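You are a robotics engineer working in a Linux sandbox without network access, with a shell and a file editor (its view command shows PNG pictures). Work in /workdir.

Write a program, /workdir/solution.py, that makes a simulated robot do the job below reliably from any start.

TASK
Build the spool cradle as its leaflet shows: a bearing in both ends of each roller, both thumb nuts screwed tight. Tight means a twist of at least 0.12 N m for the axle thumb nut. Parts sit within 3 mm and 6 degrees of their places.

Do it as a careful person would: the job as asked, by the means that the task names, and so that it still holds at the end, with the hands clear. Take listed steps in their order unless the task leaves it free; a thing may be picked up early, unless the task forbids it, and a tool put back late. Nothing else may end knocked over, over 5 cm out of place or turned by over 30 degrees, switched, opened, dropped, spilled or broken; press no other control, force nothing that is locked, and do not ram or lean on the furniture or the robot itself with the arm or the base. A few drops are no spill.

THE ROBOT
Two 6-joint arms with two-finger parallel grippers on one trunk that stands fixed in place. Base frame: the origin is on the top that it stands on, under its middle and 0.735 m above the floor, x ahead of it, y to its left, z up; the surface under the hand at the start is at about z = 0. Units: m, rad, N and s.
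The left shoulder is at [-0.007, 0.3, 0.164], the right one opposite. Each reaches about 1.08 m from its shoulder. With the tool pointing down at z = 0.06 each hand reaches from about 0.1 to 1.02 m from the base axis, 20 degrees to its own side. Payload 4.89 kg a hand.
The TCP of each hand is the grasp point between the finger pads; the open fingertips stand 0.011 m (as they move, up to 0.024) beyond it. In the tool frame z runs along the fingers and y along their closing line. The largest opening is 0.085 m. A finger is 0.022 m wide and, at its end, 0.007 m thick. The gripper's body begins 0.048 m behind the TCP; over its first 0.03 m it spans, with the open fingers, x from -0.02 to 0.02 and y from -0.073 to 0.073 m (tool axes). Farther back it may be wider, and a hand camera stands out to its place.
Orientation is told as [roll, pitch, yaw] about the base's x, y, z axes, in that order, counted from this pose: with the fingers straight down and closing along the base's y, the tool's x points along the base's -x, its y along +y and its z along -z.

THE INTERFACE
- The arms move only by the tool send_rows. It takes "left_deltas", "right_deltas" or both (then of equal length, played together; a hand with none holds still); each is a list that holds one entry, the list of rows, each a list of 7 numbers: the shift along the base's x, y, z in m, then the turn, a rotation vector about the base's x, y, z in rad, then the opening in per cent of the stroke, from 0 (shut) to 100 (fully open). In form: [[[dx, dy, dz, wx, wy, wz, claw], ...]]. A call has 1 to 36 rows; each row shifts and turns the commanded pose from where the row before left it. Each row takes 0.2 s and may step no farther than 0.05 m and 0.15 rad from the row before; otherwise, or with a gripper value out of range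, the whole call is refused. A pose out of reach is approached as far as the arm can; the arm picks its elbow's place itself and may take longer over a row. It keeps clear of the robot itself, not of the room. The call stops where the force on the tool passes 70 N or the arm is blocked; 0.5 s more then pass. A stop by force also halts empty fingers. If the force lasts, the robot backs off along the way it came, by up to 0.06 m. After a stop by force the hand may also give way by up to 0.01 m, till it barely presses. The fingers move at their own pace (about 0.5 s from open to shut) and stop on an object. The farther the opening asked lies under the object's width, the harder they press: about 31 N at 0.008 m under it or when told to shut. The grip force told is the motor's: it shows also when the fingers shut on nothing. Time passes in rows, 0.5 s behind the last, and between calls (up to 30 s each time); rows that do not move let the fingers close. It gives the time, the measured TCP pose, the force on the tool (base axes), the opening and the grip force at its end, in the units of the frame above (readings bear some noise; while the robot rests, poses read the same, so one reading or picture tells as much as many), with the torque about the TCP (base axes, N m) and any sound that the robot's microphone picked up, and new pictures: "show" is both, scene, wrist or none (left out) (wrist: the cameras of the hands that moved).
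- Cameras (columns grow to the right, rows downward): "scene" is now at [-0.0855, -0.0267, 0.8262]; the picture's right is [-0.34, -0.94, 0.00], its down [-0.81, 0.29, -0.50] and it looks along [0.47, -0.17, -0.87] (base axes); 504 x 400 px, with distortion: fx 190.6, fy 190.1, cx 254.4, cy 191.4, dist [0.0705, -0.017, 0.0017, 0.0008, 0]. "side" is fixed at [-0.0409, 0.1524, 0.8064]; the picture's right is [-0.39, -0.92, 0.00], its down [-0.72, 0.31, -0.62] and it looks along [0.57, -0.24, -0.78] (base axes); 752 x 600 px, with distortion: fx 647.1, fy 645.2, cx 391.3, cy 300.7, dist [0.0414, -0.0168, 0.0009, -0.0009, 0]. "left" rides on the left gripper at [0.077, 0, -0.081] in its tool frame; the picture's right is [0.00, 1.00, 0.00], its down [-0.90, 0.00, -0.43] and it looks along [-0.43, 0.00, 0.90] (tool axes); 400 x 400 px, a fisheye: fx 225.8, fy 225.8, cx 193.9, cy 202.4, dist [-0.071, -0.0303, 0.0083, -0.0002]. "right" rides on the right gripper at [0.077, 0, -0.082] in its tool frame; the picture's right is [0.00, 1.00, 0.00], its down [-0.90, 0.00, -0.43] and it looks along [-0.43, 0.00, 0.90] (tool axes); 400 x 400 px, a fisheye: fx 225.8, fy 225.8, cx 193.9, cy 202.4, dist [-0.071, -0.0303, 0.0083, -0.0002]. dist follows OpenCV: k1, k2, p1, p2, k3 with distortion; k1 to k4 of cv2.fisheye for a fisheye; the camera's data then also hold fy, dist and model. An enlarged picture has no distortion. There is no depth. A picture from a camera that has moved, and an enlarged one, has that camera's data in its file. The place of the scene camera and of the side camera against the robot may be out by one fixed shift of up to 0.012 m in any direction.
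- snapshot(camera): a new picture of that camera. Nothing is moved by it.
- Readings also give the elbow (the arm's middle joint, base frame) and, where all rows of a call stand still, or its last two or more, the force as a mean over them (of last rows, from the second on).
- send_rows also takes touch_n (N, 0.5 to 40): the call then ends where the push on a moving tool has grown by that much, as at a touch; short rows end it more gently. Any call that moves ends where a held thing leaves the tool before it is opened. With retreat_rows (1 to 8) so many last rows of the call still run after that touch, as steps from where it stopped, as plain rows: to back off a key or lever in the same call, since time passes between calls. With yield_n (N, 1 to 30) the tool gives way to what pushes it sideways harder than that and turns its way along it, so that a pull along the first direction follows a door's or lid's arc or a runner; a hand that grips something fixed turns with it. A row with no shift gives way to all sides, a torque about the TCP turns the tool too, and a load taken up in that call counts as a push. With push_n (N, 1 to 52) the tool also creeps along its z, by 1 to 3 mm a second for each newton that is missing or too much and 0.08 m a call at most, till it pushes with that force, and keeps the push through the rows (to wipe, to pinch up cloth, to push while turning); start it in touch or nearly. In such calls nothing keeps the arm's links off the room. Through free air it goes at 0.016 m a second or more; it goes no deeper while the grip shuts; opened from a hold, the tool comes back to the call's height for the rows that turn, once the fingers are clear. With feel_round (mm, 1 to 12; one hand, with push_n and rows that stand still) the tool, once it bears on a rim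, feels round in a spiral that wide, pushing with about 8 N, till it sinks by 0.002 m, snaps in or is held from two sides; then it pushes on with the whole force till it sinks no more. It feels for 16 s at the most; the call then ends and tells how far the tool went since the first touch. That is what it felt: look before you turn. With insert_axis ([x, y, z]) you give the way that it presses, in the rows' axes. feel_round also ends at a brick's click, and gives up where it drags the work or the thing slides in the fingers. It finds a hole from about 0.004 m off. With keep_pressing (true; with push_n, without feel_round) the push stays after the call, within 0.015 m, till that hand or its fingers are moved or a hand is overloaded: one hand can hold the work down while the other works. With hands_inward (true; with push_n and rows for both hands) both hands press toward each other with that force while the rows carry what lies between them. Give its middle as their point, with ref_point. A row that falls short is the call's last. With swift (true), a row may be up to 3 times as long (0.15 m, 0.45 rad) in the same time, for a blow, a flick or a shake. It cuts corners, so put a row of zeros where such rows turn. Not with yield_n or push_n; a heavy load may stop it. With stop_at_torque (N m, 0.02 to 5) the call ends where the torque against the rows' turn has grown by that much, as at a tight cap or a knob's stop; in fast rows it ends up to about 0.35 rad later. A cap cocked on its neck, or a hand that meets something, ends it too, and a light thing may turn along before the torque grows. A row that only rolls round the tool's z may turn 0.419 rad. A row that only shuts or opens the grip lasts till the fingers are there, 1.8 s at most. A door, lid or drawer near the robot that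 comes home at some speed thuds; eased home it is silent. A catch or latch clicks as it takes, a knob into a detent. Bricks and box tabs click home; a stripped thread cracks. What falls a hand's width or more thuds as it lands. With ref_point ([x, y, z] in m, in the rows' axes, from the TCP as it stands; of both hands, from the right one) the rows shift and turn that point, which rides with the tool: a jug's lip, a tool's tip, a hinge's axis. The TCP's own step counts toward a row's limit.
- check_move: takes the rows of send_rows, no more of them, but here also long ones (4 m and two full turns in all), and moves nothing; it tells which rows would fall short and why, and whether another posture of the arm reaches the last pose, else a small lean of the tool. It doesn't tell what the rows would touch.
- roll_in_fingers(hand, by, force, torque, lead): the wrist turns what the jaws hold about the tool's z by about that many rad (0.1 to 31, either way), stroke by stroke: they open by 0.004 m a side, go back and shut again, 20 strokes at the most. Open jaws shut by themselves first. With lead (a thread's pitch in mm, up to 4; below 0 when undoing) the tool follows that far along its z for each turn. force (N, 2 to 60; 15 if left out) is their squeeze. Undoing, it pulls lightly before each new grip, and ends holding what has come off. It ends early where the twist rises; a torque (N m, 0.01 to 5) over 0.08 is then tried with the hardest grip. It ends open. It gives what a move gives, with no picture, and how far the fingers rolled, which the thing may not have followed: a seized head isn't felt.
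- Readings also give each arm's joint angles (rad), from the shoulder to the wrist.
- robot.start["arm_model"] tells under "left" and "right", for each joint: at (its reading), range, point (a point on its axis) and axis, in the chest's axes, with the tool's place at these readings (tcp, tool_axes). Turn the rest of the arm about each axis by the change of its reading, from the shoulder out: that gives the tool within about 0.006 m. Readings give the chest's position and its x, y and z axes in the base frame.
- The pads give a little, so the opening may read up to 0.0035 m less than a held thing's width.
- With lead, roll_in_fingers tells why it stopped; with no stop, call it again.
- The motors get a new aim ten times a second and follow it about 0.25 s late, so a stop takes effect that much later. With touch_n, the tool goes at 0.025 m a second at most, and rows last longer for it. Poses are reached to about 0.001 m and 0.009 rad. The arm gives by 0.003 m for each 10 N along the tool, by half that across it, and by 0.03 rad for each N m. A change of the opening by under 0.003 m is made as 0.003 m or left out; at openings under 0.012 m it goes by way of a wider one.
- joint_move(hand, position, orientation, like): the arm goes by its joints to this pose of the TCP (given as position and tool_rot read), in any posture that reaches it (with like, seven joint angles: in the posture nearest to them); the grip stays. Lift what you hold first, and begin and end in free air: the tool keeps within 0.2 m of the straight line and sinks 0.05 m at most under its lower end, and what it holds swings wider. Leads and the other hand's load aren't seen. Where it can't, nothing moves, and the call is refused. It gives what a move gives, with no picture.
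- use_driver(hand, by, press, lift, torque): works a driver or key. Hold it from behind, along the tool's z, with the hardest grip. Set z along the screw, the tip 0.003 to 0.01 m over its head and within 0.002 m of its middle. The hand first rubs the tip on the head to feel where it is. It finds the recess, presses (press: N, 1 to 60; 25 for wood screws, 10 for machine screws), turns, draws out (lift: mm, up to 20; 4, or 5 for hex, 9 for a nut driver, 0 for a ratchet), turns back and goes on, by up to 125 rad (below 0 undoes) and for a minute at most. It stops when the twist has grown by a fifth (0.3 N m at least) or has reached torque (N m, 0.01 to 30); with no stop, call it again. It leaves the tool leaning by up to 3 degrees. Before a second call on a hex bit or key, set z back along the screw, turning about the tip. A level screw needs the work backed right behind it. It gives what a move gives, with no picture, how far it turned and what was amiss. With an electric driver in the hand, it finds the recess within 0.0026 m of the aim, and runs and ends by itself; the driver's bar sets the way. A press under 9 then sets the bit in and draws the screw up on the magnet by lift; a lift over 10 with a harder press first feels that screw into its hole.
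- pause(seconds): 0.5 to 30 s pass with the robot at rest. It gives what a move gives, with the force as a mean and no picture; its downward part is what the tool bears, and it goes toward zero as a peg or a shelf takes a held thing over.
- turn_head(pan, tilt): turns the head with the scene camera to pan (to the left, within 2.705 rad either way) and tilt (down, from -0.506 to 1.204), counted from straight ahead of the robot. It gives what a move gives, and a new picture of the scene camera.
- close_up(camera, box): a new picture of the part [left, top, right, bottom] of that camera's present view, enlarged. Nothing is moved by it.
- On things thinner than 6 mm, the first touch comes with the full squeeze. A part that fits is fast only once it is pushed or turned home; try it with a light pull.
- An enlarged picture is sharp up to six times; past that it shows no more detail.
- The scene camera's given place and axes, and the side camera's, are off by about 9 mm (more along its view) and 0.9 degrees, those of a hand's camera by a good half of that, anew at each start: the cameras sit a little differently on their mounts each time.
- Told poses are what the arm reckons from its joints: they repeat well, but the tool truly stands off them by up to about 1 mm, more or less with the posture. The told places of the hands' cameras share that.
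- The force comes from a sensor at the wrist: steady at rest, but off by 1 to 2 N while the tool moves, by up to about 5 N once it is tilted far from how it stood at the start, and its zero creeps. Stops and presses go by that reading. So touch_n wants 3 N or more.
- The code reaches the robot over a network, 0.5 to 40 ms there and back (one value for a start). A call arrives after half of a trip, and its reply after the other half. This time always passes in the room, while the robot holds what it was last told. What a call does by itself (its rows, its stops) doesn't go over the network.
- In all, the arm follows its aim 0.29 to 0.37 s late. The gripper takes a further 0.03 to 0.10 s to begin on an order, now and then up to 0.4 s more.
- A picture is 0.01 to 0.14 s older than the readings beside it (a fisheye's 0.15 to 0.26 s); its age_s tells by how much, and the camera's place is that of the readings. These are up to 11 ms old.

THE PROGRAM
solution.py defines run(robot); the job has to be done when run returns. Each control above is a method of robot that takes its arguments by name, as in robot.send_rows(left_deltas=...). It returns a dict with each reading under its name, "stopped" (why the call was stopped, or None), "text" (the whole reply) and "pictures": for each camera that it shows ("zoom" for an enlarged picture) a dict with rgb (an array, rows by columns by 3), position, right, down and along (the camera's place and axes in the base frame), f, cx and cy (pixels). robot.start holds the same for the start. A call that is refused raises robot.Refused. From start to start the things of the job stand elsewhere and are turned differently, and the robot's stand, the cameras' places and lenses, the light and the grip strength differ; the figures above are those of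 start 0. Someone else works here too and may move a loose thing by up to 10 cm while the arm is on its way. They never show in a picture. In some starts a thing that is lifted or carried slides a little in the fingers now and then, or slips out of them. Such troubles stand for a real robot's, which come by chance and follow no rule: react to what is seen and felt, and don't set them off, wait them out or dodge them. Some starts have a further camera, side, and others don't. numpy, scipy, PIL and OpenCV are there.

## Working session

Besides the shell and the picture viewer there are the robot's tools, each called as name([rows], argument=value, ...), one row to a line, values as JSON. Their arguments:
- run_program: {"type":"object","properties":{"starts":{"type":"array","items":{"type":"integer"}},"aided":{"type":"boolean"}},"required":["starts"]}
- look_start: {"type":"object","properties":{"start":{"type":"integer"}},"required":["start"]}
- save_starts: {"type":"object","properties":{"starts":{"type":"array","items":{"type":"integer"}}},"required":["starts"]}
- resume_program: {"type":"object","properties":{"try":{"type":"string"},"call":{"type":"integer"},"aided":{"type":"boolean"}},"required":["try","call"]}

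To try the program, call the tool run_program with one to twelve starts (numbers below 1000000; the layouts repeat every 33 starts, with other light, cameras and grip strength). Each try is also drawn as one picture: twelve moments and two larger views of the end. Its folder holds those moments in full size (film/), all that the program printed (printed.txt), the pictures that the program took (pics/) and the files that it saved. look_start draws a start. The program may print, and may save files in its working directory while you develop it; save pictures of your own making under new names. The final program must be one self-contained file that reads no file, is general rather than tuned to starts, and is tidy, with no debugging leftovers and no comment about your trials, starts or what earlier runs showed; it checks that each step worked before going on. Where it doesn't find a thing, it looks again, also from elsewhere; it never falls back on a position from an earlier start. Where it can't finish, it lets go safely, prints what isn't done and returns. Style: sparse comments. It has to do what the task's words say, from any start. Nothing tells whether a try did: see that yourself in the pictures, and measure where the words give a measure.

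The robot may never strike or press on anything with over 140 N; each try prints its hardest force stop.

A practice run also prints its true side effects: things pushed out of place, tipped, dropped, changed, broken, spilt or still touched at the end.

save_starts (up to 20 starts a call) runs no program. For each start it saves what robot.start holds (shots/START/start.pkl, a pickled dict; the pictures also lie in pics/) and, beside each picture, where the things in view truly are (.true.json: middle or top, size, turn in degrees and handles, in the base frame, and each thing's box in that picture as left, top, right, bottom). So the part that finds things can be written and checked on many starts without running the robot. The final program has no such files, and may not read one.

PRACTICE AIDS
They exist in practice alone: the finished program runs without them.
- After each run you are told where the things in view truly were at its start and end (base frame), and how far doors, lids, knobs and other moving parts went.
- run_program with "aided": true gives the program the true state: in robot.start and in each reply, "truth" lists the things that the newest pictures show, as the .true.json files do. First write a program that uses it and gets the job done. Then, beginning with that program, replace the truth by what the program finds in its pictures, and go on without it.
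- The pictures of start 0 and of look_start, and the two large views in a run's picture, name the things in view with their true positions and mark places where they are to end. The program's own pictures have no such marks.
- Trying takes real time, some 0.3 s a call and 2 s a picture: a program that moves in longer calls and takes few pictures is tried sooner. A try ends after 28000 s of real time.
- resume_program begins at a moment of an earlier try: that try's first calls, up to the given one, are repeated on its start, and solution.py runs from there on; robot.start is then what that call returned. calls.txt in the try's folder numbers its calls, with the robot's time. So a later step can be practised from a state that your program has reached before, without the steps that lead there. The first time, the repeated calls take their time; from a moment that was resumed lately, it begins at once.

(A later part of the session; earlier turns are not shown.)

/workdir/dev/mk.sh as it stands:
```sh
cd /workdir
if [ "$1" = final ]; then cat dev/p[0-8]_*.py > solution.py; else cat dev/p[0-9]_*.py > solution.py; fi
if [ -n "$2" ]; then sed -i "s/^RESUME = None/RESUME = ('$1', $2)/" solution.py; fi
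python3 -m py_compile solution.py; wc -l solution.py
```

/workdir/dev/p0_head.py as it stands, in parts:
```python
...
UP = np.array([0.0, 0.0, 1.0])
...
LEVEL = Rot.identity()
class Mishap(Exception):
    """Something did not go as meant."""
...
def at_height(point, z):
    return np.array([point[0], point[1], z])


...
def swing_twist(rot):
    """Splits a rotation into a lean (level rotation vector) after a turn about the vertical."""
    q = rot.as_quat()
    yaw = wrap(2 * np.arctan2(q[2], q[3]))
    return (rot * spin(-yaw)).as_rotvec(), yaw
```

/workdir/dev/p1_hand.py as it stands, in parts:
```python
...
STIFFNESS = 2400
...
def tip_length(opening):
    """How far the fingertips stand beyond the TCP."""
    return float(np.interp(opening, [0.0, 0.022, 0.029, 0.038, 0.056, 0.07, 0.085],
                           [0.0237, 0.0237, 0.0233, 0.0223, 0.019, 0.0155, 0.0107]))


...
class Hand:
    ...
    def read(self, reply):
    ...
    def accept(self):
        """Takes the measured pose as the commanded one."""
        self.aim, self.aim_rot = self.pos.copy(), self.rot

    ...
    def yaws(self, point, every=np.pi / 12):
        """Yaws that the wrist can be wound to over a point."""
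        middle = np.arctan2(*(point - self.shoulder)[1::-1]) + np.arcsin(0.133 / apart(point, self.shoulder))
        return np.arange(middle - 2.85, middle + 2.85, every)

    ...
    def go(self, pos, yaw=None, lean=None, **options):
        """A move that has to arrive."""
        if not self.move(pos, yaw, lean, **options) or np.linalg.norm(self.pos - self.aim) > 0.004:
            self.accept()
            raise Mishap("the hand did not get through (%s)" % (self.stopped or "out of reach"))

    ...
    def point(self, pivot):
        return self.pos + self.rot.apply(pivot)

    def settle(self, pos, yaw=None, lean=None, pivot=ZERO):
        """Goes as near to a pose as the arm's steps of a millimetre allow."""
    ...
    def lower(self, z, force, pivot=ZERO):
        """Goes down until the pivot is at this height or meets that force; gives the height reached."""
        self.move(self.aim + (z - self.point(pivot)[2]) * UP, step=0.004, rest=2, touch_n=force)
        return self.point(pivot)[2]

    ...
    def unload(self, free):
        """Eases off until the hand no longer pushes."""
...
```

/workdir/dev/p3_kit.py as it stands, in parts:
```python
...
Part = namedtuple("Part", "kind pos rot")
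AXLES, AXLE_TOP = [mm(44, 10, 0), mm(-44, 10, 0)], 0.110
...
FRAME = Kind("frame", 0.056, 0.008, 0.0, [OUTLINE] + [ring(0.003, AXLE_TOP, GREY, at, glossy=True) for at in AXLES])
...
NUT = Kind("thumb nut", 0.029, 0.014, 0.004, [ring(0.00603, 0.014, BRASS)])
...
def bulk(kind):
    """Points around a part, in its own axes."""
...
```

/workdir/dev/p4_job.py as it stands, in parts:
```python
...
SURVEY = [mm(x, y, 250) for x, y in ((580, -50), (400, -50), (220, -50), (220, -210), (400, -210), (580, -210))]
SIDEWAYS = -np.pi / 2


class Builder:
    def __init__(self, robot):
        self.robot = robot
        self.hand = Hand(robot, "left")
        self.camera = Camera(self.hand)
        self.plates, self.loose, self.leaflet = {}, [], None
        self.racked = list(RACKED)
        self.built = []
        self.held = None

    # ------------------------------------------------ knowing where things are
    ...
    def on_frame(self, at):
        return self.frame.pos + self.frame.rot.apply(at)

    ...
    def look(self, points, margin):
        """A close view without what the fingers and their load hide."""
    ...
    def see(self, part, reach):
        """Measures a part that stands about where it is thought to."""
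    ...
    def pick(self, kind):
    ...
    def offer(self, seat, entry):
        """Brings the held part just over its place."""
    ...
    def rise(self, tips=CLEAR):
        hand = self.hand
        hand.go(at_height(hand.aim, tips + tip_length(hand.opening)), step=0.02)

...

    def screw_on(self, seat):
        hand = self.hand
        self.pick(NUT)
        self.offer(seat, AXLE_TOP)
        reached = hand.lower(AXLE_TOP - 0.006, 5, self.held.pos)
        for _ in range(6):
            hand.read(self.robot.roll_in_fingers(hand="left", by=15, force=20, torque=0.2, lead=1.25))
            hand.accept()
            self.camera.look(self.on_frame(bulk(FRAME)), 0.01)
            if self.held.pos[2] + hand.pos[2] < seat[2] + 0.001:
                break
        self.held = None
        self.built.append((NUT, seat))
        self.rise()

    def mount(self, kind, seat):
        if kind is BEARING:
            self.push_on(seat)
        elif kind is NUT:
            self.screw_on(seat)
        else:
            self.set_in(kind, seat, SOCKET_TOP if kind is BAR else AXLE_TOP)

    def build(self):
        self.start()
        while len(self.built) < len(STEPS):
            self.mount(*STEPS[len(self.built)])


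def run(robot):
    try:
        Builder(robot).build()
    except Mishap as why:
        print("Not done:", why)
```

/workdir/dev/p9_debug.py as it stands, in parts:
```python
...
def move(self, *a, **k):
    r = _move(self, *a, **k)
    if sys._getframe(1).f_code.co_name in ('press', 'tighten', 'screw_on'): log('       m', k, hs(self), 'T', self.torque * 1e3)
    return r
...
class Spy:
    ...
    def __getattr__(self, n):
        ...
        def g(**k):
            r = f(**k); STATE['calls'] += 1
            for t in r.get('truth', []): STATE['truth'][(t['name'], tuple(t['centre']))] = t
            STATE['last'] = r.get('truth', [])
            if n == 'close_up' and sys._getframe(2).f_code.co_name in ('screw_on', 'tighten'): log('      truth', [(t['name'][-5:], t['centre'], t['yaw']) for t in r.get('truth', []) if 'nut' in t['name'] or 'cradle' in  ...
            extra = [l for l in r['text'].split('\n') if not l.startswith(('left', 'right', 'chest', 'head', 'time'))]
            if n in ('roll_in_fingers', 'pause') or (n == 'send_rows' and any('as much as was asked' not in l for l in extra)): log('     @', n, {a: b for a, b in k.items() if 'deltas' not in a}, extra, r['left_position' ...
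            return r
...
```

```bash
cd /workdir; cat runs/018_start1/log.txt | cut -c1-520 | grep -v -e "see_frame -" 
```

```text
[289] >> set_in cheek [ 0.  0. 91.] 0.1100
[289]    roomiest [434.  -28.   20.5] [-2.9845, 0.1571] 0.0680 [44] -> [-2.9845, 0.0325] 
[291]      fit 0 see moved [0.1 0.9 0. ] [ 0.   0.  -2.2] support 1.00 
[294]    lower 0.0205 5 -> 0.0210 pos [435.3 -27.4  21. ] aim [435.3 -27.1  20.5] F [-1.2 -0.4  0.3] open 68.0 
[295]      fit 1 see moved [-0.7  0.5  0. ] [ 0.  0. -0.] support 0.98 
[296]    settle [435.4 -27.   20.5] -> None pos [435.3 -27.4  21. ] aim [435.4 -27.   20.5] F [-1.2 -0.2  0.5] open 68.0 
[300]      fit 2 see_frame moved [ 1.  -0.1  0. ] [ 0.   0.  -0.1] support 0.85 
[303]      fit 3 see_held moved [-0.1  0.  -0.5] [-0.2  0.2 -0. ] support 0.97 ('hand [ -0.1  -0.1 -21.2] z 121.9', [([0.458, -0.163, 0.126], 0)])
[303]      fit 4 see_held moved [-0.2 -0.2 -0.2] [-0.1 -0.2  0. ] support 0.97 ('hand [  0.1  -0.1 -21.4] z 121.7', [([0.458, -0.163, 0.126], 0)])
[303]    see_held -> None (cheek [  0.1  -0.1 -21.4] lean[0. 0.] yaw-0.0) open 56.0
[307]    settle [ 457.9 -162.8  114. ] -2.3732 [-0. -0. -0.] [  0.1  -0.1 -21.4] -> None pos [ 457.5 -162.9  135.4] aim [ 458.  -162.9  135.4] F [-0.9 -0.2 -0.4] open 56.0 
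[308]    lower 0.0880 8 [  0.1  -0.1 -21.4] -> 0.0905 pos [ 457.9 -163.3  111.9] aim [ 458.  -162.9  109.4] F [-1.4  0.7  4.5] open 56.0 
[311] >> screw_on [44. 10. 99.]
[311]    roomiest [176.  -57.   27.3] .. 0.0410 [57] -> [-1.5514, 0.0165] 
[314]      fit 5 see moved [ 0.3 -0.2  0. ] [0. 0. 0.] support 1.00 
[317]    lower 0.0273 5 -> 0.0273 pos [177.8 -58.3  27.3] aim [178.1 -57.8  27.1] F [-1.  -1.   0.4] open 41.6 
[318]      fit 6 see moved [-0.1  0.1  0. ] [0. 0. 0.] support 1.00 
[319]    settle [178.1 -58.1  27.3] -> None pos [177.8 -58.3  27.4] aim [178.1 -58.1  27.3] F [-1.  -0.6  0.9] open 41.6 
[320]    roomiest [ 433.2 -200.6  126.4] .. 0.0370 [52] -> [-1.6001, 0.0050] 
[323]      fit 7 see_frame moved [ 0.3 -0.   0. ] [0.  0.  0.1] support 0.78 
[326]      fit 8 see_held moved [-0.1 -0.2  0.3] [-1.  0. -0.] support 1.00 ('hand [ -0.   -0.1 -21.3] z 127.6', [([0.434, -0.201, 0.135], 0)])
[326]      fit 9 see_held moved [-0.   0.7  0.6] [ 0.7  0.1 -0. ] support 1.00 ('hand [ -0.7  -0.1 -20.7] z 128.2', [([0.434, -0.201, 0.135], 0)])
[326]    see_held -> None (thumb nut [ -0.3  -0.  -21.3] lean[0. 0.] yaw88.9) open 27.9
[327]    settle [ 433.6 -200.7  114. ] -1.6001 [-0. -0. -0.] [ -0.3  -0.  -21.3] -> None pos [ 433.3 -201.   135.4] aim [ 433.5 -201.   135.3] F [-0.5 -0.2  0.1] open 27.9 
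[328]    lower 0.1040 5 [ -0.3  -0.  -21.3] -> 0.1072 pos [ 433.4 -200.9  128.5] aim [ 433.5 -201.   128.5] F [-1.  -0.3  1.1] open 27.9 stopped in row
[329]      @ roll_in_fingers {'hand': 'left', 'by': 15, 'force': 20, 'torque': 0.2, 'lead': 1.25} ['fingers rolled: 14.992', 'strokes: 7'] [0.433, -0.2012, 0.1267] [-0.6, -0.3, 0.0] [0.05, -0.1, -0.01] 0.0424
[330]       truth [('frame', [0.459, -0.163, 0.055], -137.0), ('cheek', [0.459, -0.163, 0.094], -137.0), ('b nut', [0.434, -0.201, 0.111], -65.0), ('b nut', [0.253, -0.206, 0.007], 168.0), ('aflet', [0.404, -0.403, 0.133], 164.0)]
[331]      @ roll_in_fingers {'hand': 'left', 'by': 15, 'force': 20, 'torque': 0.2, 'lead': 1.25} ['fingers rolled: 14.992', 'strokes: 6'] [0.4315, -0.2015, 0.1246] [-0.4, -0.8, 0.0] [0.12, -0.06, 0.0] 0.0424
[332]       truth [('frame', [0.47, -0.177, 0.055], -159.0), ('cheek', [0.47, -0.177, 0.094], -159.0), ('b nut', [0.432, -0.202, 0.108], 155.0), ('b nut', [0.253, -0.206, 0.007], 168.0), ('aflet', [0.404, -0.403, 0.133], 164.0)]
[333]      @ roll_in_fingers {'hand': 'left', 'by': 15, 'force': 20, 'torque': 0.2, 'lead': 1.25} ['fingers rolled: 14.992', 'strokes: 6'] [0.4311, -0.2011, 0.1244] [-0.6, -0.5, 0.3] [0.07, -0.09, 0.0] 0.0424
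[334]       truth [('frame', [0.475, -0.211, 0.055], 155.0), ('cheek', [0.475, -0.21, 0.095], 155.0), ('b nut', [0.431, -0.202, 0.107], 16.0), ('b nut', [0.253, -0.206, 0.007], 168.0), ('aflet', [0.4, -0.412, 0.133], 165.0)]
[335]      @ roll_in_fingers {'hand': 'left', 'by': 15, 'force': 20, 'torque': 0.2, 'lead': 1.25} ['fingers rolled: 14.992', 'strokes: 6'] [0.4322, -0.2005, 0.1264] [-0.3, -0.6, 1.1] [0.08, -0.05, 0.0] 0.0424
[336]       truth [('frame', [0.394, -0.223, 0.055], 18.0), ('cheek', [0.394, -0.224, 0.095], 18.0), ('b nut', [0.433, -0.2, 0.107], -123.0), ('b nut', [0.253, -0.206, 0.007], 168.0), ('aflet', [0.4, -0.412, 0.133], 165.0)]
[337]      @ roll_in_fingers {'hand': 'left', 'by': 15, 'force': 20, 'torque': 0.2, 'lead': 1.25} ['fingers rolled: 14.992', 'strokes: 7'] [0.4344, -0.2005, 0.128] [-0.9, -0.3, -0.2] [0.04, -0.12, 0.01] 0.0424
[338]       truth [('frame', [0.447, -0.156, 0.055], -120.0), ('cheek', [0.447, -0.155, 0.094], -120.0), ('b nut', [0.434, -0.199, 0.107], 98.0), ('b nut', [0.253, -0.206, 0.007], 168.0), ('aflet', [0.4, -0.412, 0.133], 165.0)]
[339]      @ roll_in_fingers {'hand': 'left', 'by': 15, 'force': 20, 'torque': 0.2, 'lead': 1.25} ['fingers rolled: 14.992', 'strokes: 7'] [0.4349, -0.1996, 0.1327] [-0.5, 0.0, -0.2] [0.01, -0.08, 0.01] 0.0424
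[340]       truth [('frame', [0.453, -0.24, 0.055], 102.0), ('cheek', [0.453, -0.241, 0.095], 102.0), ('b nut', [0.435, -0.199, 0.107], -41.0), ('b nut', [0.253, -0.206, 0.007], 168.0), ('aflet', [0.4, -0.412, 0.133], 165.0)]
[341] >> screw_on [-44.  10.  99.]
[341]    roomiest [ 251.  -207.    27.3] .. 0.0410 [57] -> [-1.5644, 0.0235] 
[343]      fit 10 see moved [-0.   0.1  0. ] [0. 0. 0.] support 1.00 
[346]    lower 0.0273 5 -> 0.0278 pos [ 251.9 -206.5   27.8] aim [ 252.2 -206.3   28. ] F [-0.9 -0.3  0.7] open 41.6 
[347]      fit 11 see moved [ 0.1 -0.3  0. ] [0. 0. 0.] support 1.00 
[348]    settle [ 252.5 -206.4   27.3] -> None pos [ 252.1 -206.4   26.7] aim [ 252.5 -206.4   27.3] F [-0.7 -0.9  1. ] open 41.6 
[349]    roomiest [ 496.7 -139.4  125.7] .. 0.0370 [52] -> [-1.4748, 0.0043] 
[352]      fit 12 see_frame moved [0. 0. 0.] [0. 0. 0.] support 0.00 
[352] !! the frame is not where it was
```

View /workdir/runs/018_start1/film.png

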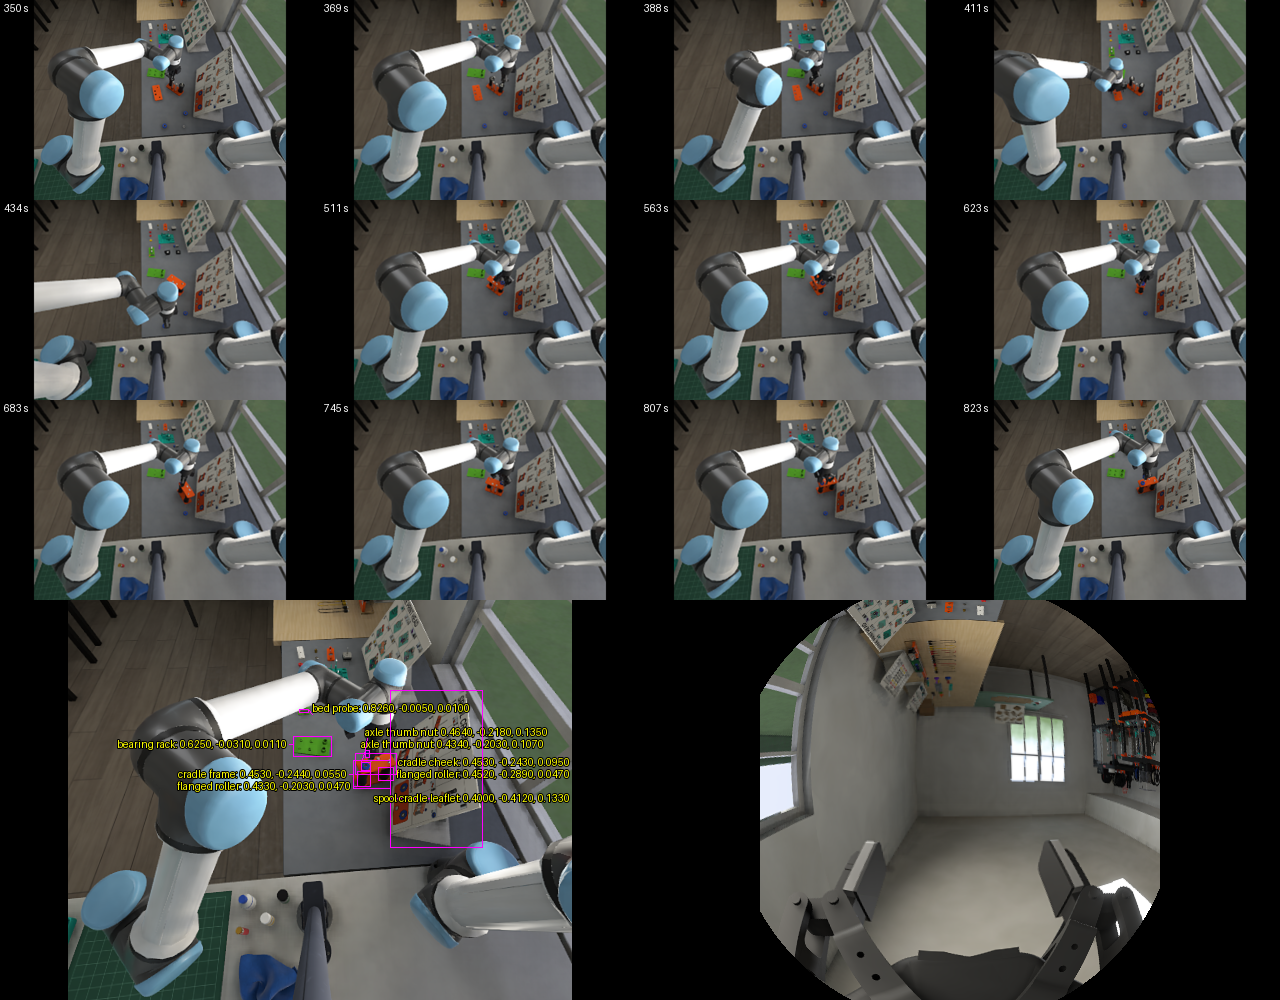

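```bash
cd /workdir/dev; python3 - <<'E'
s=open('p4_job.py').read()
a=s.index('        for _ in range(6):\n            hand.read(self.robot.roll'); b=s.index('        self.held = None\n        self.built.append((NUT')
s=s[:a]+'''        low, high = hand.yaws(hand.pos)[[0, -1]]
        done = 0
        for _ in range(14):
            free = hand.torque[2]
            ok = hand.move(yaw=max(low, hand.yaw - 4.6), rest=0, push_n=9, stop_at_torque=0.2)
            hand.accept()
            self.camera.look(self.on_frame(bulk(FRAME)), 0.01)
            if not ok:
                done += 1
                for k in range(4):
                    hand.move(yaw=hand.yaw - 0.1, rest=2, push_n=9)
                    hand.accept()
                    self.camera.look(self.on_frame(bulk(FRAME)), 0.01)
                break
            hand.move(opening=0.038, rest=2)
            hand.move(yaw=high)
            hand.move(opening=0.015, rest=2)
        hand.move(opening=0.038, rest=2)
'''+s[b:]
open('p4_job.py','w').write(s)
s=open('p9_debug.py').read()
s=s.replace("'T', self.torque * 1e3)","'T', self.torque * 1e3, 'yaw %.2f' % swing_twist(self.rot)[1])")
s=s.replace("if 'nut' in t['name'] or 'cradle' in t['name']])","if 'nut' in t['name'] and t['centre'][2] > 0.05 or 'frame' in t['name']])")
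open('p9_debug.py','w').write(s)
E
sh mk.sh 018_start1 311
```

```text
1073 solution.py
```

resume_program(try="018_start1", call=311, aided=true)

```text
start 1: the program ran to its end; ended at 566 s after 56 calls; force stops 0; side effects: none; picture: runs/019_start1/film.png
truly, at the start (base frame, m): cradle frame middle [0.456, -0.16, 0.055], turned -135.0 degrees; sealed roller bearing middle [0.656, 0.012, 0.015], turned 168.0 degrees; sealed roller bearing middle [0.615, 0.021, 0.015], turned 168.0 degrees; sealed roller bearing middle [0.647, -0.029, 0.015], turned 168.0 degrees; sealed roller bearing middle [0.606, -0.02, 0.015], turned 168.0 degrees; flanged roller middle [0.333, -0.108, 0.036], turned -117.0 degrees; axle spacer middle [0.567, -0.17, 0.004], turned -30.0 degrees; brace bar middle [0.635, -0.083, 0.051], turned 168.0 degrees; flanged roller middle [0.312, -0.028, 0.036], turned 169.0 degrees; axle spacer middle [0.167, -0.181, 0.004], turned 98.0 degrees; brace bar middle [0.594, -0.075, 0.051], turned 168.0 degrees; cradle cheek middle [0.436, -0.027, 0.004], turned -173.0 degrees; axle thumb nut middle [0.179, -0.058, 0.007], turned 76.0 degrees; axle thumb nut middle [0.253, -0.206, 0.007], turned 168.0 degrees; spool cradle leaflet middle [0.404, -0.403, 0.133], turned 164.0 degrees; bearing rack middle [0.625, -0.031, 0.011], turned 168.0 degrees
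truly, at the end (base frame, m): cradle frame middle [0.43, -0.237, 0.055], turned 63.0 degrees; sealed roller bearing middle [0.401, -0.272, 0.08], turned -46.0 degrees; sealed roller bearing middle [0.441, -0.193, 0.079], turned -32.0 degrees; flanged roller middle [0.441, -0.193, 0.047], turned 85.0 degrees; axle spacer middle [0.401, -0.272, 0.087], turned 91.0 degrees; brace bar middle [0.436, -0.257, 0.054], turned -61.0 degrees; flanged roller middle [0.401, -0.272, 0.047], turned 87.0 degrees; axle spacer middle [0.441, -0.193, 0.088], turned 9.0 degrees; brace bar middle [0.45, -0.231, 0.054], turned -83.0 degrees; cradle cheek middle [0.43, -0.237, 0.094], turned 63.0 degrees; axle thumb nut middle [0.441, -0.193, 0.111], turned -109.0 degrees; axle thumb nut middle [0.253, -0.206, 0.007], turned 168.0 degrees; spool cradle leaflet middle [0.403, -0.412, 0.133], turned 166.0 degrees; green grease pot middle [0.055, 0.085, 0.03], turned 90.0 degrees; yellow glue stick middle [0.0, 0.125, 0.044], turned 90.0 degrees; bearing rack middle [0.625, -0.031, 0.011], turned 168.0 degrees
Not done: the hand did not get through (out of reach)
```

```bash
cd /workdir; cat runs/019_start1/log.txt | grep -e push_n -e truth -e "@" -e '!!' -e lower | sed -e "s/'rest': [02], //" -e 's/aim \[[^]]*\]//' | cut -c1-330 | head -70
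```

```text
[317]    lower 0.0273 5 -> 0.0273 pos [178.4 -57.6  27.3]  F [-1.1 -0.9  0.3] open 41.6 
[328]    lower 0.1040 5 [  0.5  -0.  -27.5] -> 0.1067 pos [ 433.1 -199.6  134.2]  F [-0.8 -0.6  0.8] open 28.3 stopped in row
[329]        m {'yaw': np.float64(-3.693647943236756), 'push_n': 9, 'stop_at_torque': 0.2} pos [ 433.6 -200.2  133.8]  F [-2.3  0.5  9. ] open 28.3  T [210. -60.  30.] yaw 2.59
[330]       truth [('frame', [0.459, -0.162, 0.055], -136.0), ('b nut', [0.434, -0.2, 0.114], -46.0)]
[335]        m {'yaw': np.float64(-2.7961733994324884), 'push_n': 9, 'stop_at_torque': 0.2} pos [ 432.9 -200.5  128.5]  F [-3.   1.6 10.1] open 29.3  T [150. -90.  30.] yaw -2.80
[336]       truth [('frame', [0.459, -0.162, 0.055], -136.0), ('b nut', [0.434, -0.2, 0.113], 50.0)]
[340]        m {'yaw': np.float64(-2.795961313012133), 'push_n': 9, 'stop_at_torque': 0.2} pos [ 434.2 -200.7  123.4]  F [ 1.9 -0.9  9.3] open 28.9  T [220. -60.  20.] yaw -2.79
[341]       truth [('frame', [0.459, -0.164, 0.055], -137.0), ('b nut', [0.434, -0.201, 0.112], 147.0)]
[345]        m {'yaw': np.float64(-2.7958883287415404), 'push_n': 9, 'stop_at_torque': 0.2} pos [ 434.2 -200.3  121.1]  F [-0.2 -1.3  7.7] open 31.2  T [-170. -350.  180.] yaw -2.79
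[346]       truth [('frame', [0.471, -0.174, 0.055], -159.0), ('b nut', [0.433, -0.199, 0.112], 93.0)]
[350]        m {'yaw': np.float64(-2.796001347937537), 'push_n': 9, 'stop_at_torque': 0.2} pos [ 434.8 -201.5  120.5]  F [ 1.4 -2.2  9.6] open 31.2  T [-270. -150.  150.] yaw -2.79
[351]       truth [('frame', [0.47, -0.176, 0.055], -159.0), ('b nut', [0.432, -0.201, 0.112], 64.0)]
[355]      @ send_rows {'push_n': 9, 'stop_at_torque': 0.2} ['stopped in row 4 (left hand): the torque grew by the amount asked; the commanded pose is now the measured one'] [0.4332, -0.2008, 0.1197] [-0.8, -0.3, 1.6] [0.16, 0.08, -0.04] 0.032
[355]        m {'yaw': np.float64(-2.795899302348591), 'push_n': 9, 'stop_at_torque': 0.2} pos [ 433.2 -200.8  119.7]  F [-0.8 -0.3  1.6] open 32.0 stopped in row T [160.  80. -40.] yaw 1.46
[356]       truth [('frame', [0.444, -0.235, 0.055], 85.0), ('b nut', [0.437, -0.191, 0.112], -86.0)]
[357]        m {'yaw': np.float64(1.3641920133122427), 'push_n': 9} pos [ 433.  -201.4  119.4]  F [-1.5 -0.8  7.6] open 32.0  T [160. 150. 130.] yaw 1.38
[358]       truth [('frame', [0.44, -0.237, 0.055], 80.0), ('b nut', [0.438, -0.191, 0.111], -91.0)]
[359]        m {'yaw': np.float64(1.2752470213452878), 'push_n': 9} pos [ 433.2 -201.6  119.3]  F [-3.1 -2.4  8.2] open 32.0  T [260. 200. 140.] yaw 1.27
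[360]       truth [('frame', [0.437, -0.237, 0.055], 74.0), ('b nut', [0.439, -0.192, 0.111], -97.0)]
[361]        m {'yaw': np.float64(1.1702470213452876), 'push_n': 9} pos [ 433.4 -201.4  119.2]  F [-2.4  0.8 10.4] open 32.0  T [200. 130. 190.] yaw 1.17
[362]       truth [('frame', [0.434, -0.237, 0.055], 69.0), ('b nut', [0.44, -0.192, 0.111], -103.0)]
[363]        m {'yaw': np.float64(1.0742645233202883), 'push_n': 9} pos [ 432.9 -201.6  119.3]  F [-2.  -2.3  8.8] open 32.0  T [220. 240. 130.] yaw 1.07
[364]       truth [('frame', [0.43, -0.237, 0.055], 63.0), ('b nut', [0.441, -0.193, 0.111], -109.0)]
[367] !! the hand did not get through (out of reach)
```

```bash
cd /workdir/dev; python3 - <<'E'
s=open('p4_job.py').read()
a=s.index('        low, high = hand.yaws(hand.pos)[[0, -1]]\n        done'); b=s.index('        self.held = None\n        self.built.append((NUT')
s=s[:a]+'''        low, high = hand.yaws(hand.pos)[[0, -1]]
        hand.move(hand.aim - 0.001 * UP)
        for k in range(3):
            turn = hand.yaw - max(low, hand.yaw - 4.6)
            hand.move(hand.aim - turn * 0.0002 * UP * (k > 0), hand.yaw - turn, rest=2)
            self.camera.look(self.on_frame(bulk(FRAME)), 0.01)
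            hand.move(opening=0.038, rest=2)
            hand.move(yaw=high)
            if k < 2:
                hand.move(opening=0.015, rest=2)
        self.held = None
        self.rise()
        hand.move(opening=0.016, rest=2)
        tip = -tip_length(0.016) * UP
        spot = self.on_frame(seat)
        for k, push in enumerate((15, 15, 20, 20, 20, 20, 20, 30, 40, 50)):
            hand.settle(at_height(spot, hand.point(tip)[2]), high, pivot=tip)
            hand.lower(0.11, 5, tip)
            hand.move(rest=3, push_n=push)
            for _ in range(2):
                hand.accept()
                hand.move(yaw=hand.yaw - 2.3, push_n=push)
            hand.accept()
            self.camera.look(self.on_frame(bulk(FRAME)), 0.01)
            hand.unload(0.0)
'''+s[b:]
open('p4_job.py','w').write(s)
E
sh mk.sh 018_start1 311
```

```text
1080 solution.py
```

resume_program(try="018_start1", call=311, aided=true)

```text
start 1: the program ran to its end; ended at 735 s after 135 calls; force stops 0; side effects: cr nut1 is still touched; picture: runs/020_start1/film.png
truly, at the start (base frame, m): cradle frame middle [0.456, -0.16, 0.055], turned -135.0 degrees; sealed roller bearing middle [0.656, 0.012, 0.015], turned 168.0 degrees; sealed roller bearing middle [0.615, 0.021, 0.015], turned 168.0 degrees; sealed roller bearing middle [0.647, -0.029, 0.015], turned 168.0 degrees; sealed roller bearing middle [0.606, -0.02, 0.015], turned 168.0 degrees; flanged roller middle [0.333, -0.108, 0.036], turned -117.0 degrees; axle spacer middle [0.567, -0.17, 0.004], turned -30.0 degrees; brace bar middle [0.635, -0.083, 0.051], turned 168.0 degrees; flanged roller middle [0.312, -0.028, 0.036], turned 169.0 degrees; axle spacer middle [0.167, -0.181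, 0.004], turned 98.0 degrees; brace bar middle [0.594, -0.075, 0.051], turned 168.0 degrees; cradle cheek middle [0.436, -0.027, 0.004], turned -173.0 degrees; axle thumb nut middle [0.179, -0.058, 0.007], turned 76.0 degrees; axle thumb nut middle [0.253, -0.206, 0.007], turned 168.0 degrees; spool cradle leaflet middle [0.404, -0.403, 0.133], turned 164.0 degrees; bearing rack middle [0.625, -0.031, 0.011], turned 168.0 degrees
truly, at the end (base frame, m): cradle frame middle [0.398, -0.145, 0.055], turned -14.0 degrees; flanged roller middle [0.443, -0.145, 0.047], turned 8.0 degrees; brace bar middle [0.38, -0.155, 0.054], turned -124.0 degrees; flanged roller middle [0.357, -0.124, 0.047], turned 10.0 degrees; brace bar middle [0.409, -0.163, 0.054], turned -160.0 degrees; cradle cheek middle [0.398, -0.144, 0.095], turned -14.0 degrees; axle thumb nut middle [0.443, -0.145, 0.107], turned -164.0 degrees; spool cradle leaflet middle [0.386, -0.446, 0.133], turned 163.0 degrees; bearing rack middle [0.625, -0.031, 0.011], turned 168.0 degrees; bed probe middle [0.826, -0.005, 0.01], turned -180.0 degrees
Not done: the frame is not where it was
```

```bash
cd /workdir; cat runs/020_start1/log.txt | grep -e "'yaw'.*push_n" -e truth -e "@" -e '!!' -e lower | sed -e "s/'rest': [02], //" -e 's/aim \[[^]]*\]//' -e "s/'yaw': np.float64([-0-9.]*)//" -e "s/'yaw': [-0-9.]*//" | cut -c1-150 | head -52
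```

```text
[317]    lower 0.0273 5 -> 0.0273 pos [178.4 -57.6  27.3]  F [-1.1 -0.9  0.3] open 41.6 
[330]    lower 0.1040 5 [  0.2  -0.  -27.2] -> 0.1071 pos [ 433.6 -201.   134.3]  F [-0.3 -0.6  1.1] open 28.3 stopped in row
[333]       truth [('frame', [0.459, -0.163, 0.055], -136.0), ('b nut', [0.434, -0.201, 0.114], -47.0)]
[340]       truth [('frame', [0.459, -0.163, 0.055], -136.0), ('b nut', [0.434, -0.201, 0.113], 50.0)]
[346]       truth [('frame', [0.459, -0.163, 0.055], -136.0), ('b nut', [0.434, -0.201, 0.112], 147.0)]
[352]    lower 0.1100 5 [ -0.   -0.  -23.7] -> 0.1199 pos [ 434.  -201.4  143.6]  F [-0.4 -0.7  1.1] open 16.0 stopped in row
[354]        m {, 'push_n': 15} pos [ 432.8 -201.7  142.6]  F [-6.1  0.5 16.6] open 16.4  T [160.   0.  20.] yaw -0.49
[355]        m {, 'push_n': 15} pos [ 434.1 -200.6  142.4]  F [-1.8  1.5 15.3] open 16.4  T [260.  80.  20.] yaw -2.79
[356]       truth [('frame', [0.46, -0.164, 0.055], -136.0), ('b nut', [0.435, -0.202, 0.111], -116.0)]
[360]    lower 0.1100 5 [ -0.   -0.  -23.7] -> 0.1190 pos [ 433.2 -200.8  142.7]  F [-0.4 -0.7  0.8] open 16.0 stopped in row
[362]        m {, 'push_n': 15} pos [ 434.7 -201.3  141.8]  F [ 0.3 -1.7 15.2] open 16.4  T [ 170. -130.   30.] yaw -0.50
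[363]        m {, 'push_n': 15} pos [ 432.8 -201.6  141.3]  F [-2.1 -1.1 15.1] open 16.4  T [190.  60.  20.] yaw -2.80
[364]       truth [('frame', [0.459, -0.164, 0.055], -136.0), ('b nut', [0.435, -0.202, 0.11], -19.0)]
[371]    lower 0.1100 5 [ -0.   -0.  -23.7] -> 0.1180 pos [ 433.  -200.3  141.7]  F [-0.9 -0.8  1.5] open 16.0 stopped in row
[373]        m {, 'push_n': 20} pos [ 435.5 -201.9  141. ]  F [ 0.8 -1.8 19.1] open 16.0  T [ 100. -220.   20.] yaw -0.49
[374]        m {, 'push_n': 20} pos [ 432.5 -201.9  140.7]  F [-7.2 -1.5 20.9] open 16.8  T [410. 100.  40.] yaw -2.80
[375]       truth [('frame', [0.46, -0.164, 0.055], -136.0), ('b nut', [0.435, -0.202, 0.109], 78.0)]
[379]    lower 0.1100 5 [ -0.   -0.  -23.7] -> 0.1172 pos [ 433.7 -200.5  140.9]  F [-0.6 -1.1  1.2] open 16.0 stopped in row
[381]        m {, 'push_n': 20} pos [ 435.6 -201.6  140.1]  F [ 2.7 -1.4 21.1] open 16.0  T [140. -90.  20.] yaw -0.50
[382]        m {, 'push_n': 20} pos [ 432.6 -200.9  139.5]  F [-4.4 -0.6 20. ] open 16.8  T [290.  80.  30.] yaw -2.79
[383]       truth [('frame', [0.46, -0.164, 0.055], -136.0), ('b nut', [0.435, -0.202, 0.108], 175.0)]
[387]    lower 0.1100 5 [ -0.   -0.  -23.7] -> 0.1163 pos [ 432.9 -200.4  140. ]  F [-0.9 -0.7  0.8] open 16.0 stopped in row
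[389]        m {, 'push_n': 20} pos [ 435.3 -201.3  139.2]  F [ 3.  -1.1 18.9] open 16.4  T [ 240. -330.   30.] yaw -0.50
[390]        m {, 'push_n': 20} pos [ 433.  -201.   138.8]  F [-3.8  1.8 20.1] open 16.8  T [260.  70.  20.] yaw -2.80
[391]       truth [('frame', [0.461, -0.165, 0.055], -136.0), ('b nut', [0.436, -0.202, 0.107], -87.0)]
[395]    lower 0.1100 5 [ -0.   -0.  -23.7] -> 0.1154 pos [ 433.7 -200.4  139.1]  F [-1.1 -0.5  0.9] open 16.0 stopped in row
[397]        m {, 'push_n': 20} pos [ 436.  -201.6  138.5]  F [ 3.2 -0.7 19.3] open 16.4  T [ 230. -280.   40.] yaw -0.50
[398]        m {, 'push_n': 20} pos [ 432.1 -201.8  138.3]  F [-7.6 -0.8 19.9] open 16.4  T [300.  50. 180.] yaw -2.80
[399]       truth [('frame', [0.467, -0.162, 0.055], -138.0), ('b nut', [0.441, -0.199, 0.106], 77.0)]
[404]    lower 0.1100 5 [ -0.   -0.  -23.7] -> 0.1144 pos [ 432.7 -200.2  138.1]  F [-1.7 -1.   0.4] open 16.0 stopped in row
[406]        m {, 'push_n': 20} pos [ 435.2 -202.4  138.1]  F [ 1.1 -2.4 19.5] open 12.0  T [ -90. -150.   60.] yaw -0.50
[407]        m {, 'push_n': 20} pos [ 434.7 -202.6  134.9]  F [ 1.5 -0.4 18.8] open 21.2  T [-170.  -50.   60.] yaw -2.80
[408]       truth [('frame', [0.479, -0.184, 0.055], -160.0), ('b nut', [0.44, -0.208, 0.106], 49.0)]
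[409]      @ send_rows {} ['stopped in row 4 (left hand): the held thing left the tool; the commanded pose is now the measured one'] [0.4331, -0.2001,
[412]    lower 0.1100 5 [ -0.   -0.  -23.7] -> 0.1135 pos [ 432.2 -200.   137.1]  F [-0.8 -0.3  0.5] open 16.8 stopped in row
[414]      @ send_rows {'push_n': 30} ['stopped in row 4 (left hand): the held thing left the tool; the commanded pose is now the measured one'] [0.43
[414]        m {, 'push_n': 30} pos [ 435.8 -200.2  136.4]  F [-1.2 -0.5  0.7] open 16.8 stopped in row T [  60. -150.    0.] yaw 1.52
[415]        m {, 'push_n': 30} pos [ 438.5 -204.   121.8]  F [-5.8 -5.1 27.3] open 26.8  T [160. -60. 140.] yaw -0.77
[416]       truth [('frame', [0.48, -0.191, 0.055], -164.0), ('b nut', [0.44, -0.213, 0.106], 46.0)]
[417]      @ send_rows {} ['stopped in row 3 (left hand): the held thing left the tool; the commanded pose is now the measured one'] [0.4388, -0.2018,
[419]    lower 0.1100 5 [ -0.   -0.  -23.7] -> 0.1091 pos [ 431.  -200.   132.7]  F [-1.4 -0.2 -0.4] open 26.8 
[421]        m {, 'push_n': 40} pos [ 440.4 -203.9  100. ]  F [ 4.2 -2.4 29.9] open 65.3  T [-760.  380.  220.] yaw -0.48
[422]        m {, 'push_n': 40} pos [ 435.4 -202.5   91.8]  F [-9.7 -1.6 40.9] open 72.0  T [1940.  700.  550.] yaw -2.79
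[423]       truth [('frame', [0.392, -0.214, 0.055], 50.0), ('b nut', [0.413, -0.174, 0.106], -101.0)]
[425]      @ send_rows {} ['stopped in row 4 (left hand): the held thing left the tool; the commanded pose is now the measured one'] [0.4373, -0.2013,
[428]    lower 0.1100 5 [ -0.   -0.  -23.7] -> 0.1106 pos [ 430.2 -197.6  133.9]  F [-0.9 -0.7 -1.1] open 30.8 
[430]        m {, 'push_n': 50} pos [ 446.3 -213.4   89.8]  F [  9.9 -12.6  55.9] open 51.6  T [-1110.  1870.   920.] yaw -0.47
[431]        m {, 'push_n': 50} pos [ 435.7 -203.3  100.9]  F [-11.5   2.7  47.4] open 28.9  T [2180.   10.  620.] yaw -2.79
[432]       truth [('frame', [0.397, -0.149, 0.055], -16.0), ('b nut', [0.442, -0.152, 0.106], -167.0)]
[440]    lower 0.0273 5 -> 0.0270 pos [ 253.3 -206.1   27. ]  F [-0.6 -0.5  0.9] open 40.8 
[446] !! the frame is not where it was
```

```bash
cd /workdir/dev; python3 - <<'E'
s=open('p4_job.py').read()
a=s.index('    def screw_on'); b=s.index('    def mount(')
s=s[:a]+'''    def screw_on(self, seat):
        """Starts a nut on its thread in the fingers."""
        hand = self.hand
        self.pick(NUT)
        self.offer(seat, AXLE_TOP)
        if hand.lower(AXLE_TOP - 0.006, 5, self.held.pos) > AXLE_TOP - 0.0015:
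            raise Mishap("the thumb nut did not go over the axle's tip")
        low, high = hand.yaws(hand.pos)[[0, -1]]
        hand.move(hand.aim - 0.001 * UP)
        turned = 0
        while turned < 8:
            turn = min(hand.yaw - low, STROKE_TURN)
            hand.move(hand.aim - turn * PITCH / (4 * np.pi) * UP, hand.yaw - turn, rest=2)
            turned += turn
            hand.move(opening=0.038, rest=2)
            if turned < 8:
                hand.move(yaw=high)
                hand.move(opening=0.015, rest=2)
        self.held = None
        self.built.append((NUT, seat))
        self.tighten(seat, AXLE_TOP - 0.005)

    def bear_on(self, spot, bottom, force):
        """Presses the flat fingertips on a nut; gives its spot and height, and the free readings."""
        hand, tip = self.hand, -tip_length(FLAT) * UP
        hover = bottom + NUT.height + 0.008
        hand.go(at_height(hand.aim, max(hand.aim[2], hover - tip[2])))
        hand.go(at_height(spot, hover), hand.yaws(spot)[-4], opening=FLAT, pivot=tip, rest=2)
        seen = self.see(Part(NUT, at_height(spot, bottom), LEVEL), 0.005)
        if seen is None:
            raise Mishap("the thumb nut is not on its axle")
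        hand.settle(at_height(seen.pos, hover), pivot=tip)
        free = hand.force[2], hand.torque[2]
        height = hand.lower(bottom + NUT.height - 0.005, 4, tip) - NUT.height
        if abs(height - bottom) > 0.003:
            raise Mishap("the thumb nut does not stand as high as it should")
        hand.move(hand.aim - (force - hand.force[2] + free[0]) / STIFFNESS * UP, step=0.005, rest=2)
        return seen.pos, height, free

    def tighten(self, seat, bottom):
        """Twists a nut under the fingertips; their push also holds the light cradle fast on the table."""
        hand, spot = self.hand, self.on_frame(seat)
        for _ in range(12):
            spot, bottom, free = self.bear_on(spot, bottom, 20)
            start = hand.yaw
            hand.move(yaw=start - STROKE_TURN, stop_at_torque=0.09)
            seated = "torque" in (hand.stopped or "")
            bottom -= (start - hand.yaw) * PITCH / (2 * np.pi)
            hand.unload(free[0])
            if seated:
                break
        spot, bottom, free = self.bear_on(spot, bottom, 45)
        for _ in range(30):
            hand.move(yaw=hand.yaw - 0.04, rest=2)
            if hand.torque[2] - free[1] > 0.26:
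                break
        hand.unload(free[0])
        self.camera.look(self.on_frame(bulk(FRAME)), 0.01)
        self.rise()

'''+s[b:]
s=s.replace("SIDEWAYS = -np.pi / 2\n","SIDEWAYS = -np.pi / 2\nFLAT, STROKE_TURN, PITCH = 0.016, 4.6, 0.00125\n")
open('p4_job.py','w').write(s)
s=open('p9_debug.py').read()
s=s.replace("('press', 'tighten', 'screw_on')","('press', 'tighten', 'screw_on', 'bear_on')")
open('p9_debug.py','w').write(s)
E
sh mk.sh 018_start1 311
```

```text
1107 solution.py
```

resume_program(try="018_start1", call=311, aided=true)

```text
start 1: the program ran to its end; ended at 904 s after 211 calls; force stops 0; side effects: none; picture: runs/021_start1/film.png
truly, at the start (base frame, m): cradle frame middle [0.456, -0.16, 0.055], turned -135.0 degrees; sealed roller bearing middle [0.656, 0.012, 0.015], turned 168.0 degrees; sealed roller bearing middle [0.615, 0.021, 0.015], turned 168.0 degrees; sealed roller bearing middle [0.647, -0.029, 0.015], turned 168.0 degrees; sealed roller bearing middle [0.606, -0.02, 0.015], turned 168.0 degrees; flanged roller middle [0.333, -0.108, 0.036], turned -117.0 degrees; axle spacer middle [0.567, -0.17, 0.004], turned -30.0 degrees; brace bar middle [0.635, -0.083, 0.051], turned 168.0 degrees; flanged roller middle [0.312, -0.028, 0.036], turned 169.0 degrees; axle spacer middle [0.167, -0.181, 0.004], turned 98.0 degrees; brace bar middle [0.594, -0.075, 0.051], turned 168.0 degrees; cradle cheek middle [0.436, -0.027, 0.004], turned -173.0 degrees; axle thumb nut middle [0.179, -0.058, 0.007], turned 76.0 degrees; axle thumb nut middle [0.253, -0.206, 0.007], turned 168.0 degrees; spool cradle leaflet middle [0.404, -0.403, 0.133], turned 164.0 degrees; bearing rack middle [0.625, -0.031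, 0.011], turned 168.0 degrees
truly, at the end (base frame, m): cradle frame middle [0.46, -0.161, 0.055], turned -156.0 degrees; flanged roller middle [0.424, -0.189, 0.047], turned -134.0 degrees; brace bar middle [0.467, -0.141, 0.054], turned 90.0 degrees; flanged roller middle [0.504, -0.152, 0.047], turned -132.0 degrees; brace bar middle [0.44, -0.154, 0.054], turned 60.0 degrees; cradle cheek middle [0.46, -0.161, 0.094], turned -156.0 degrees; axle thumb nut middle [0.424, -0.188, 0.107], turned 53.0 degrees; axle thumb nut middle [0.504, -0.152, 0.107], turned 153.0 degrees; bearing rack middle [0.625, -0.031, 0.011], turned 168.0 degrees; spool cradle leaflet middle [0.404, -0.403, 0.133], turned 164.0 degrees; bed probe middle [0.826, -0.005, 0.01], turned -180.0 degrees; grooved rest middle [0.87, -0.005, 0.004], turned 180.0 degrees
```

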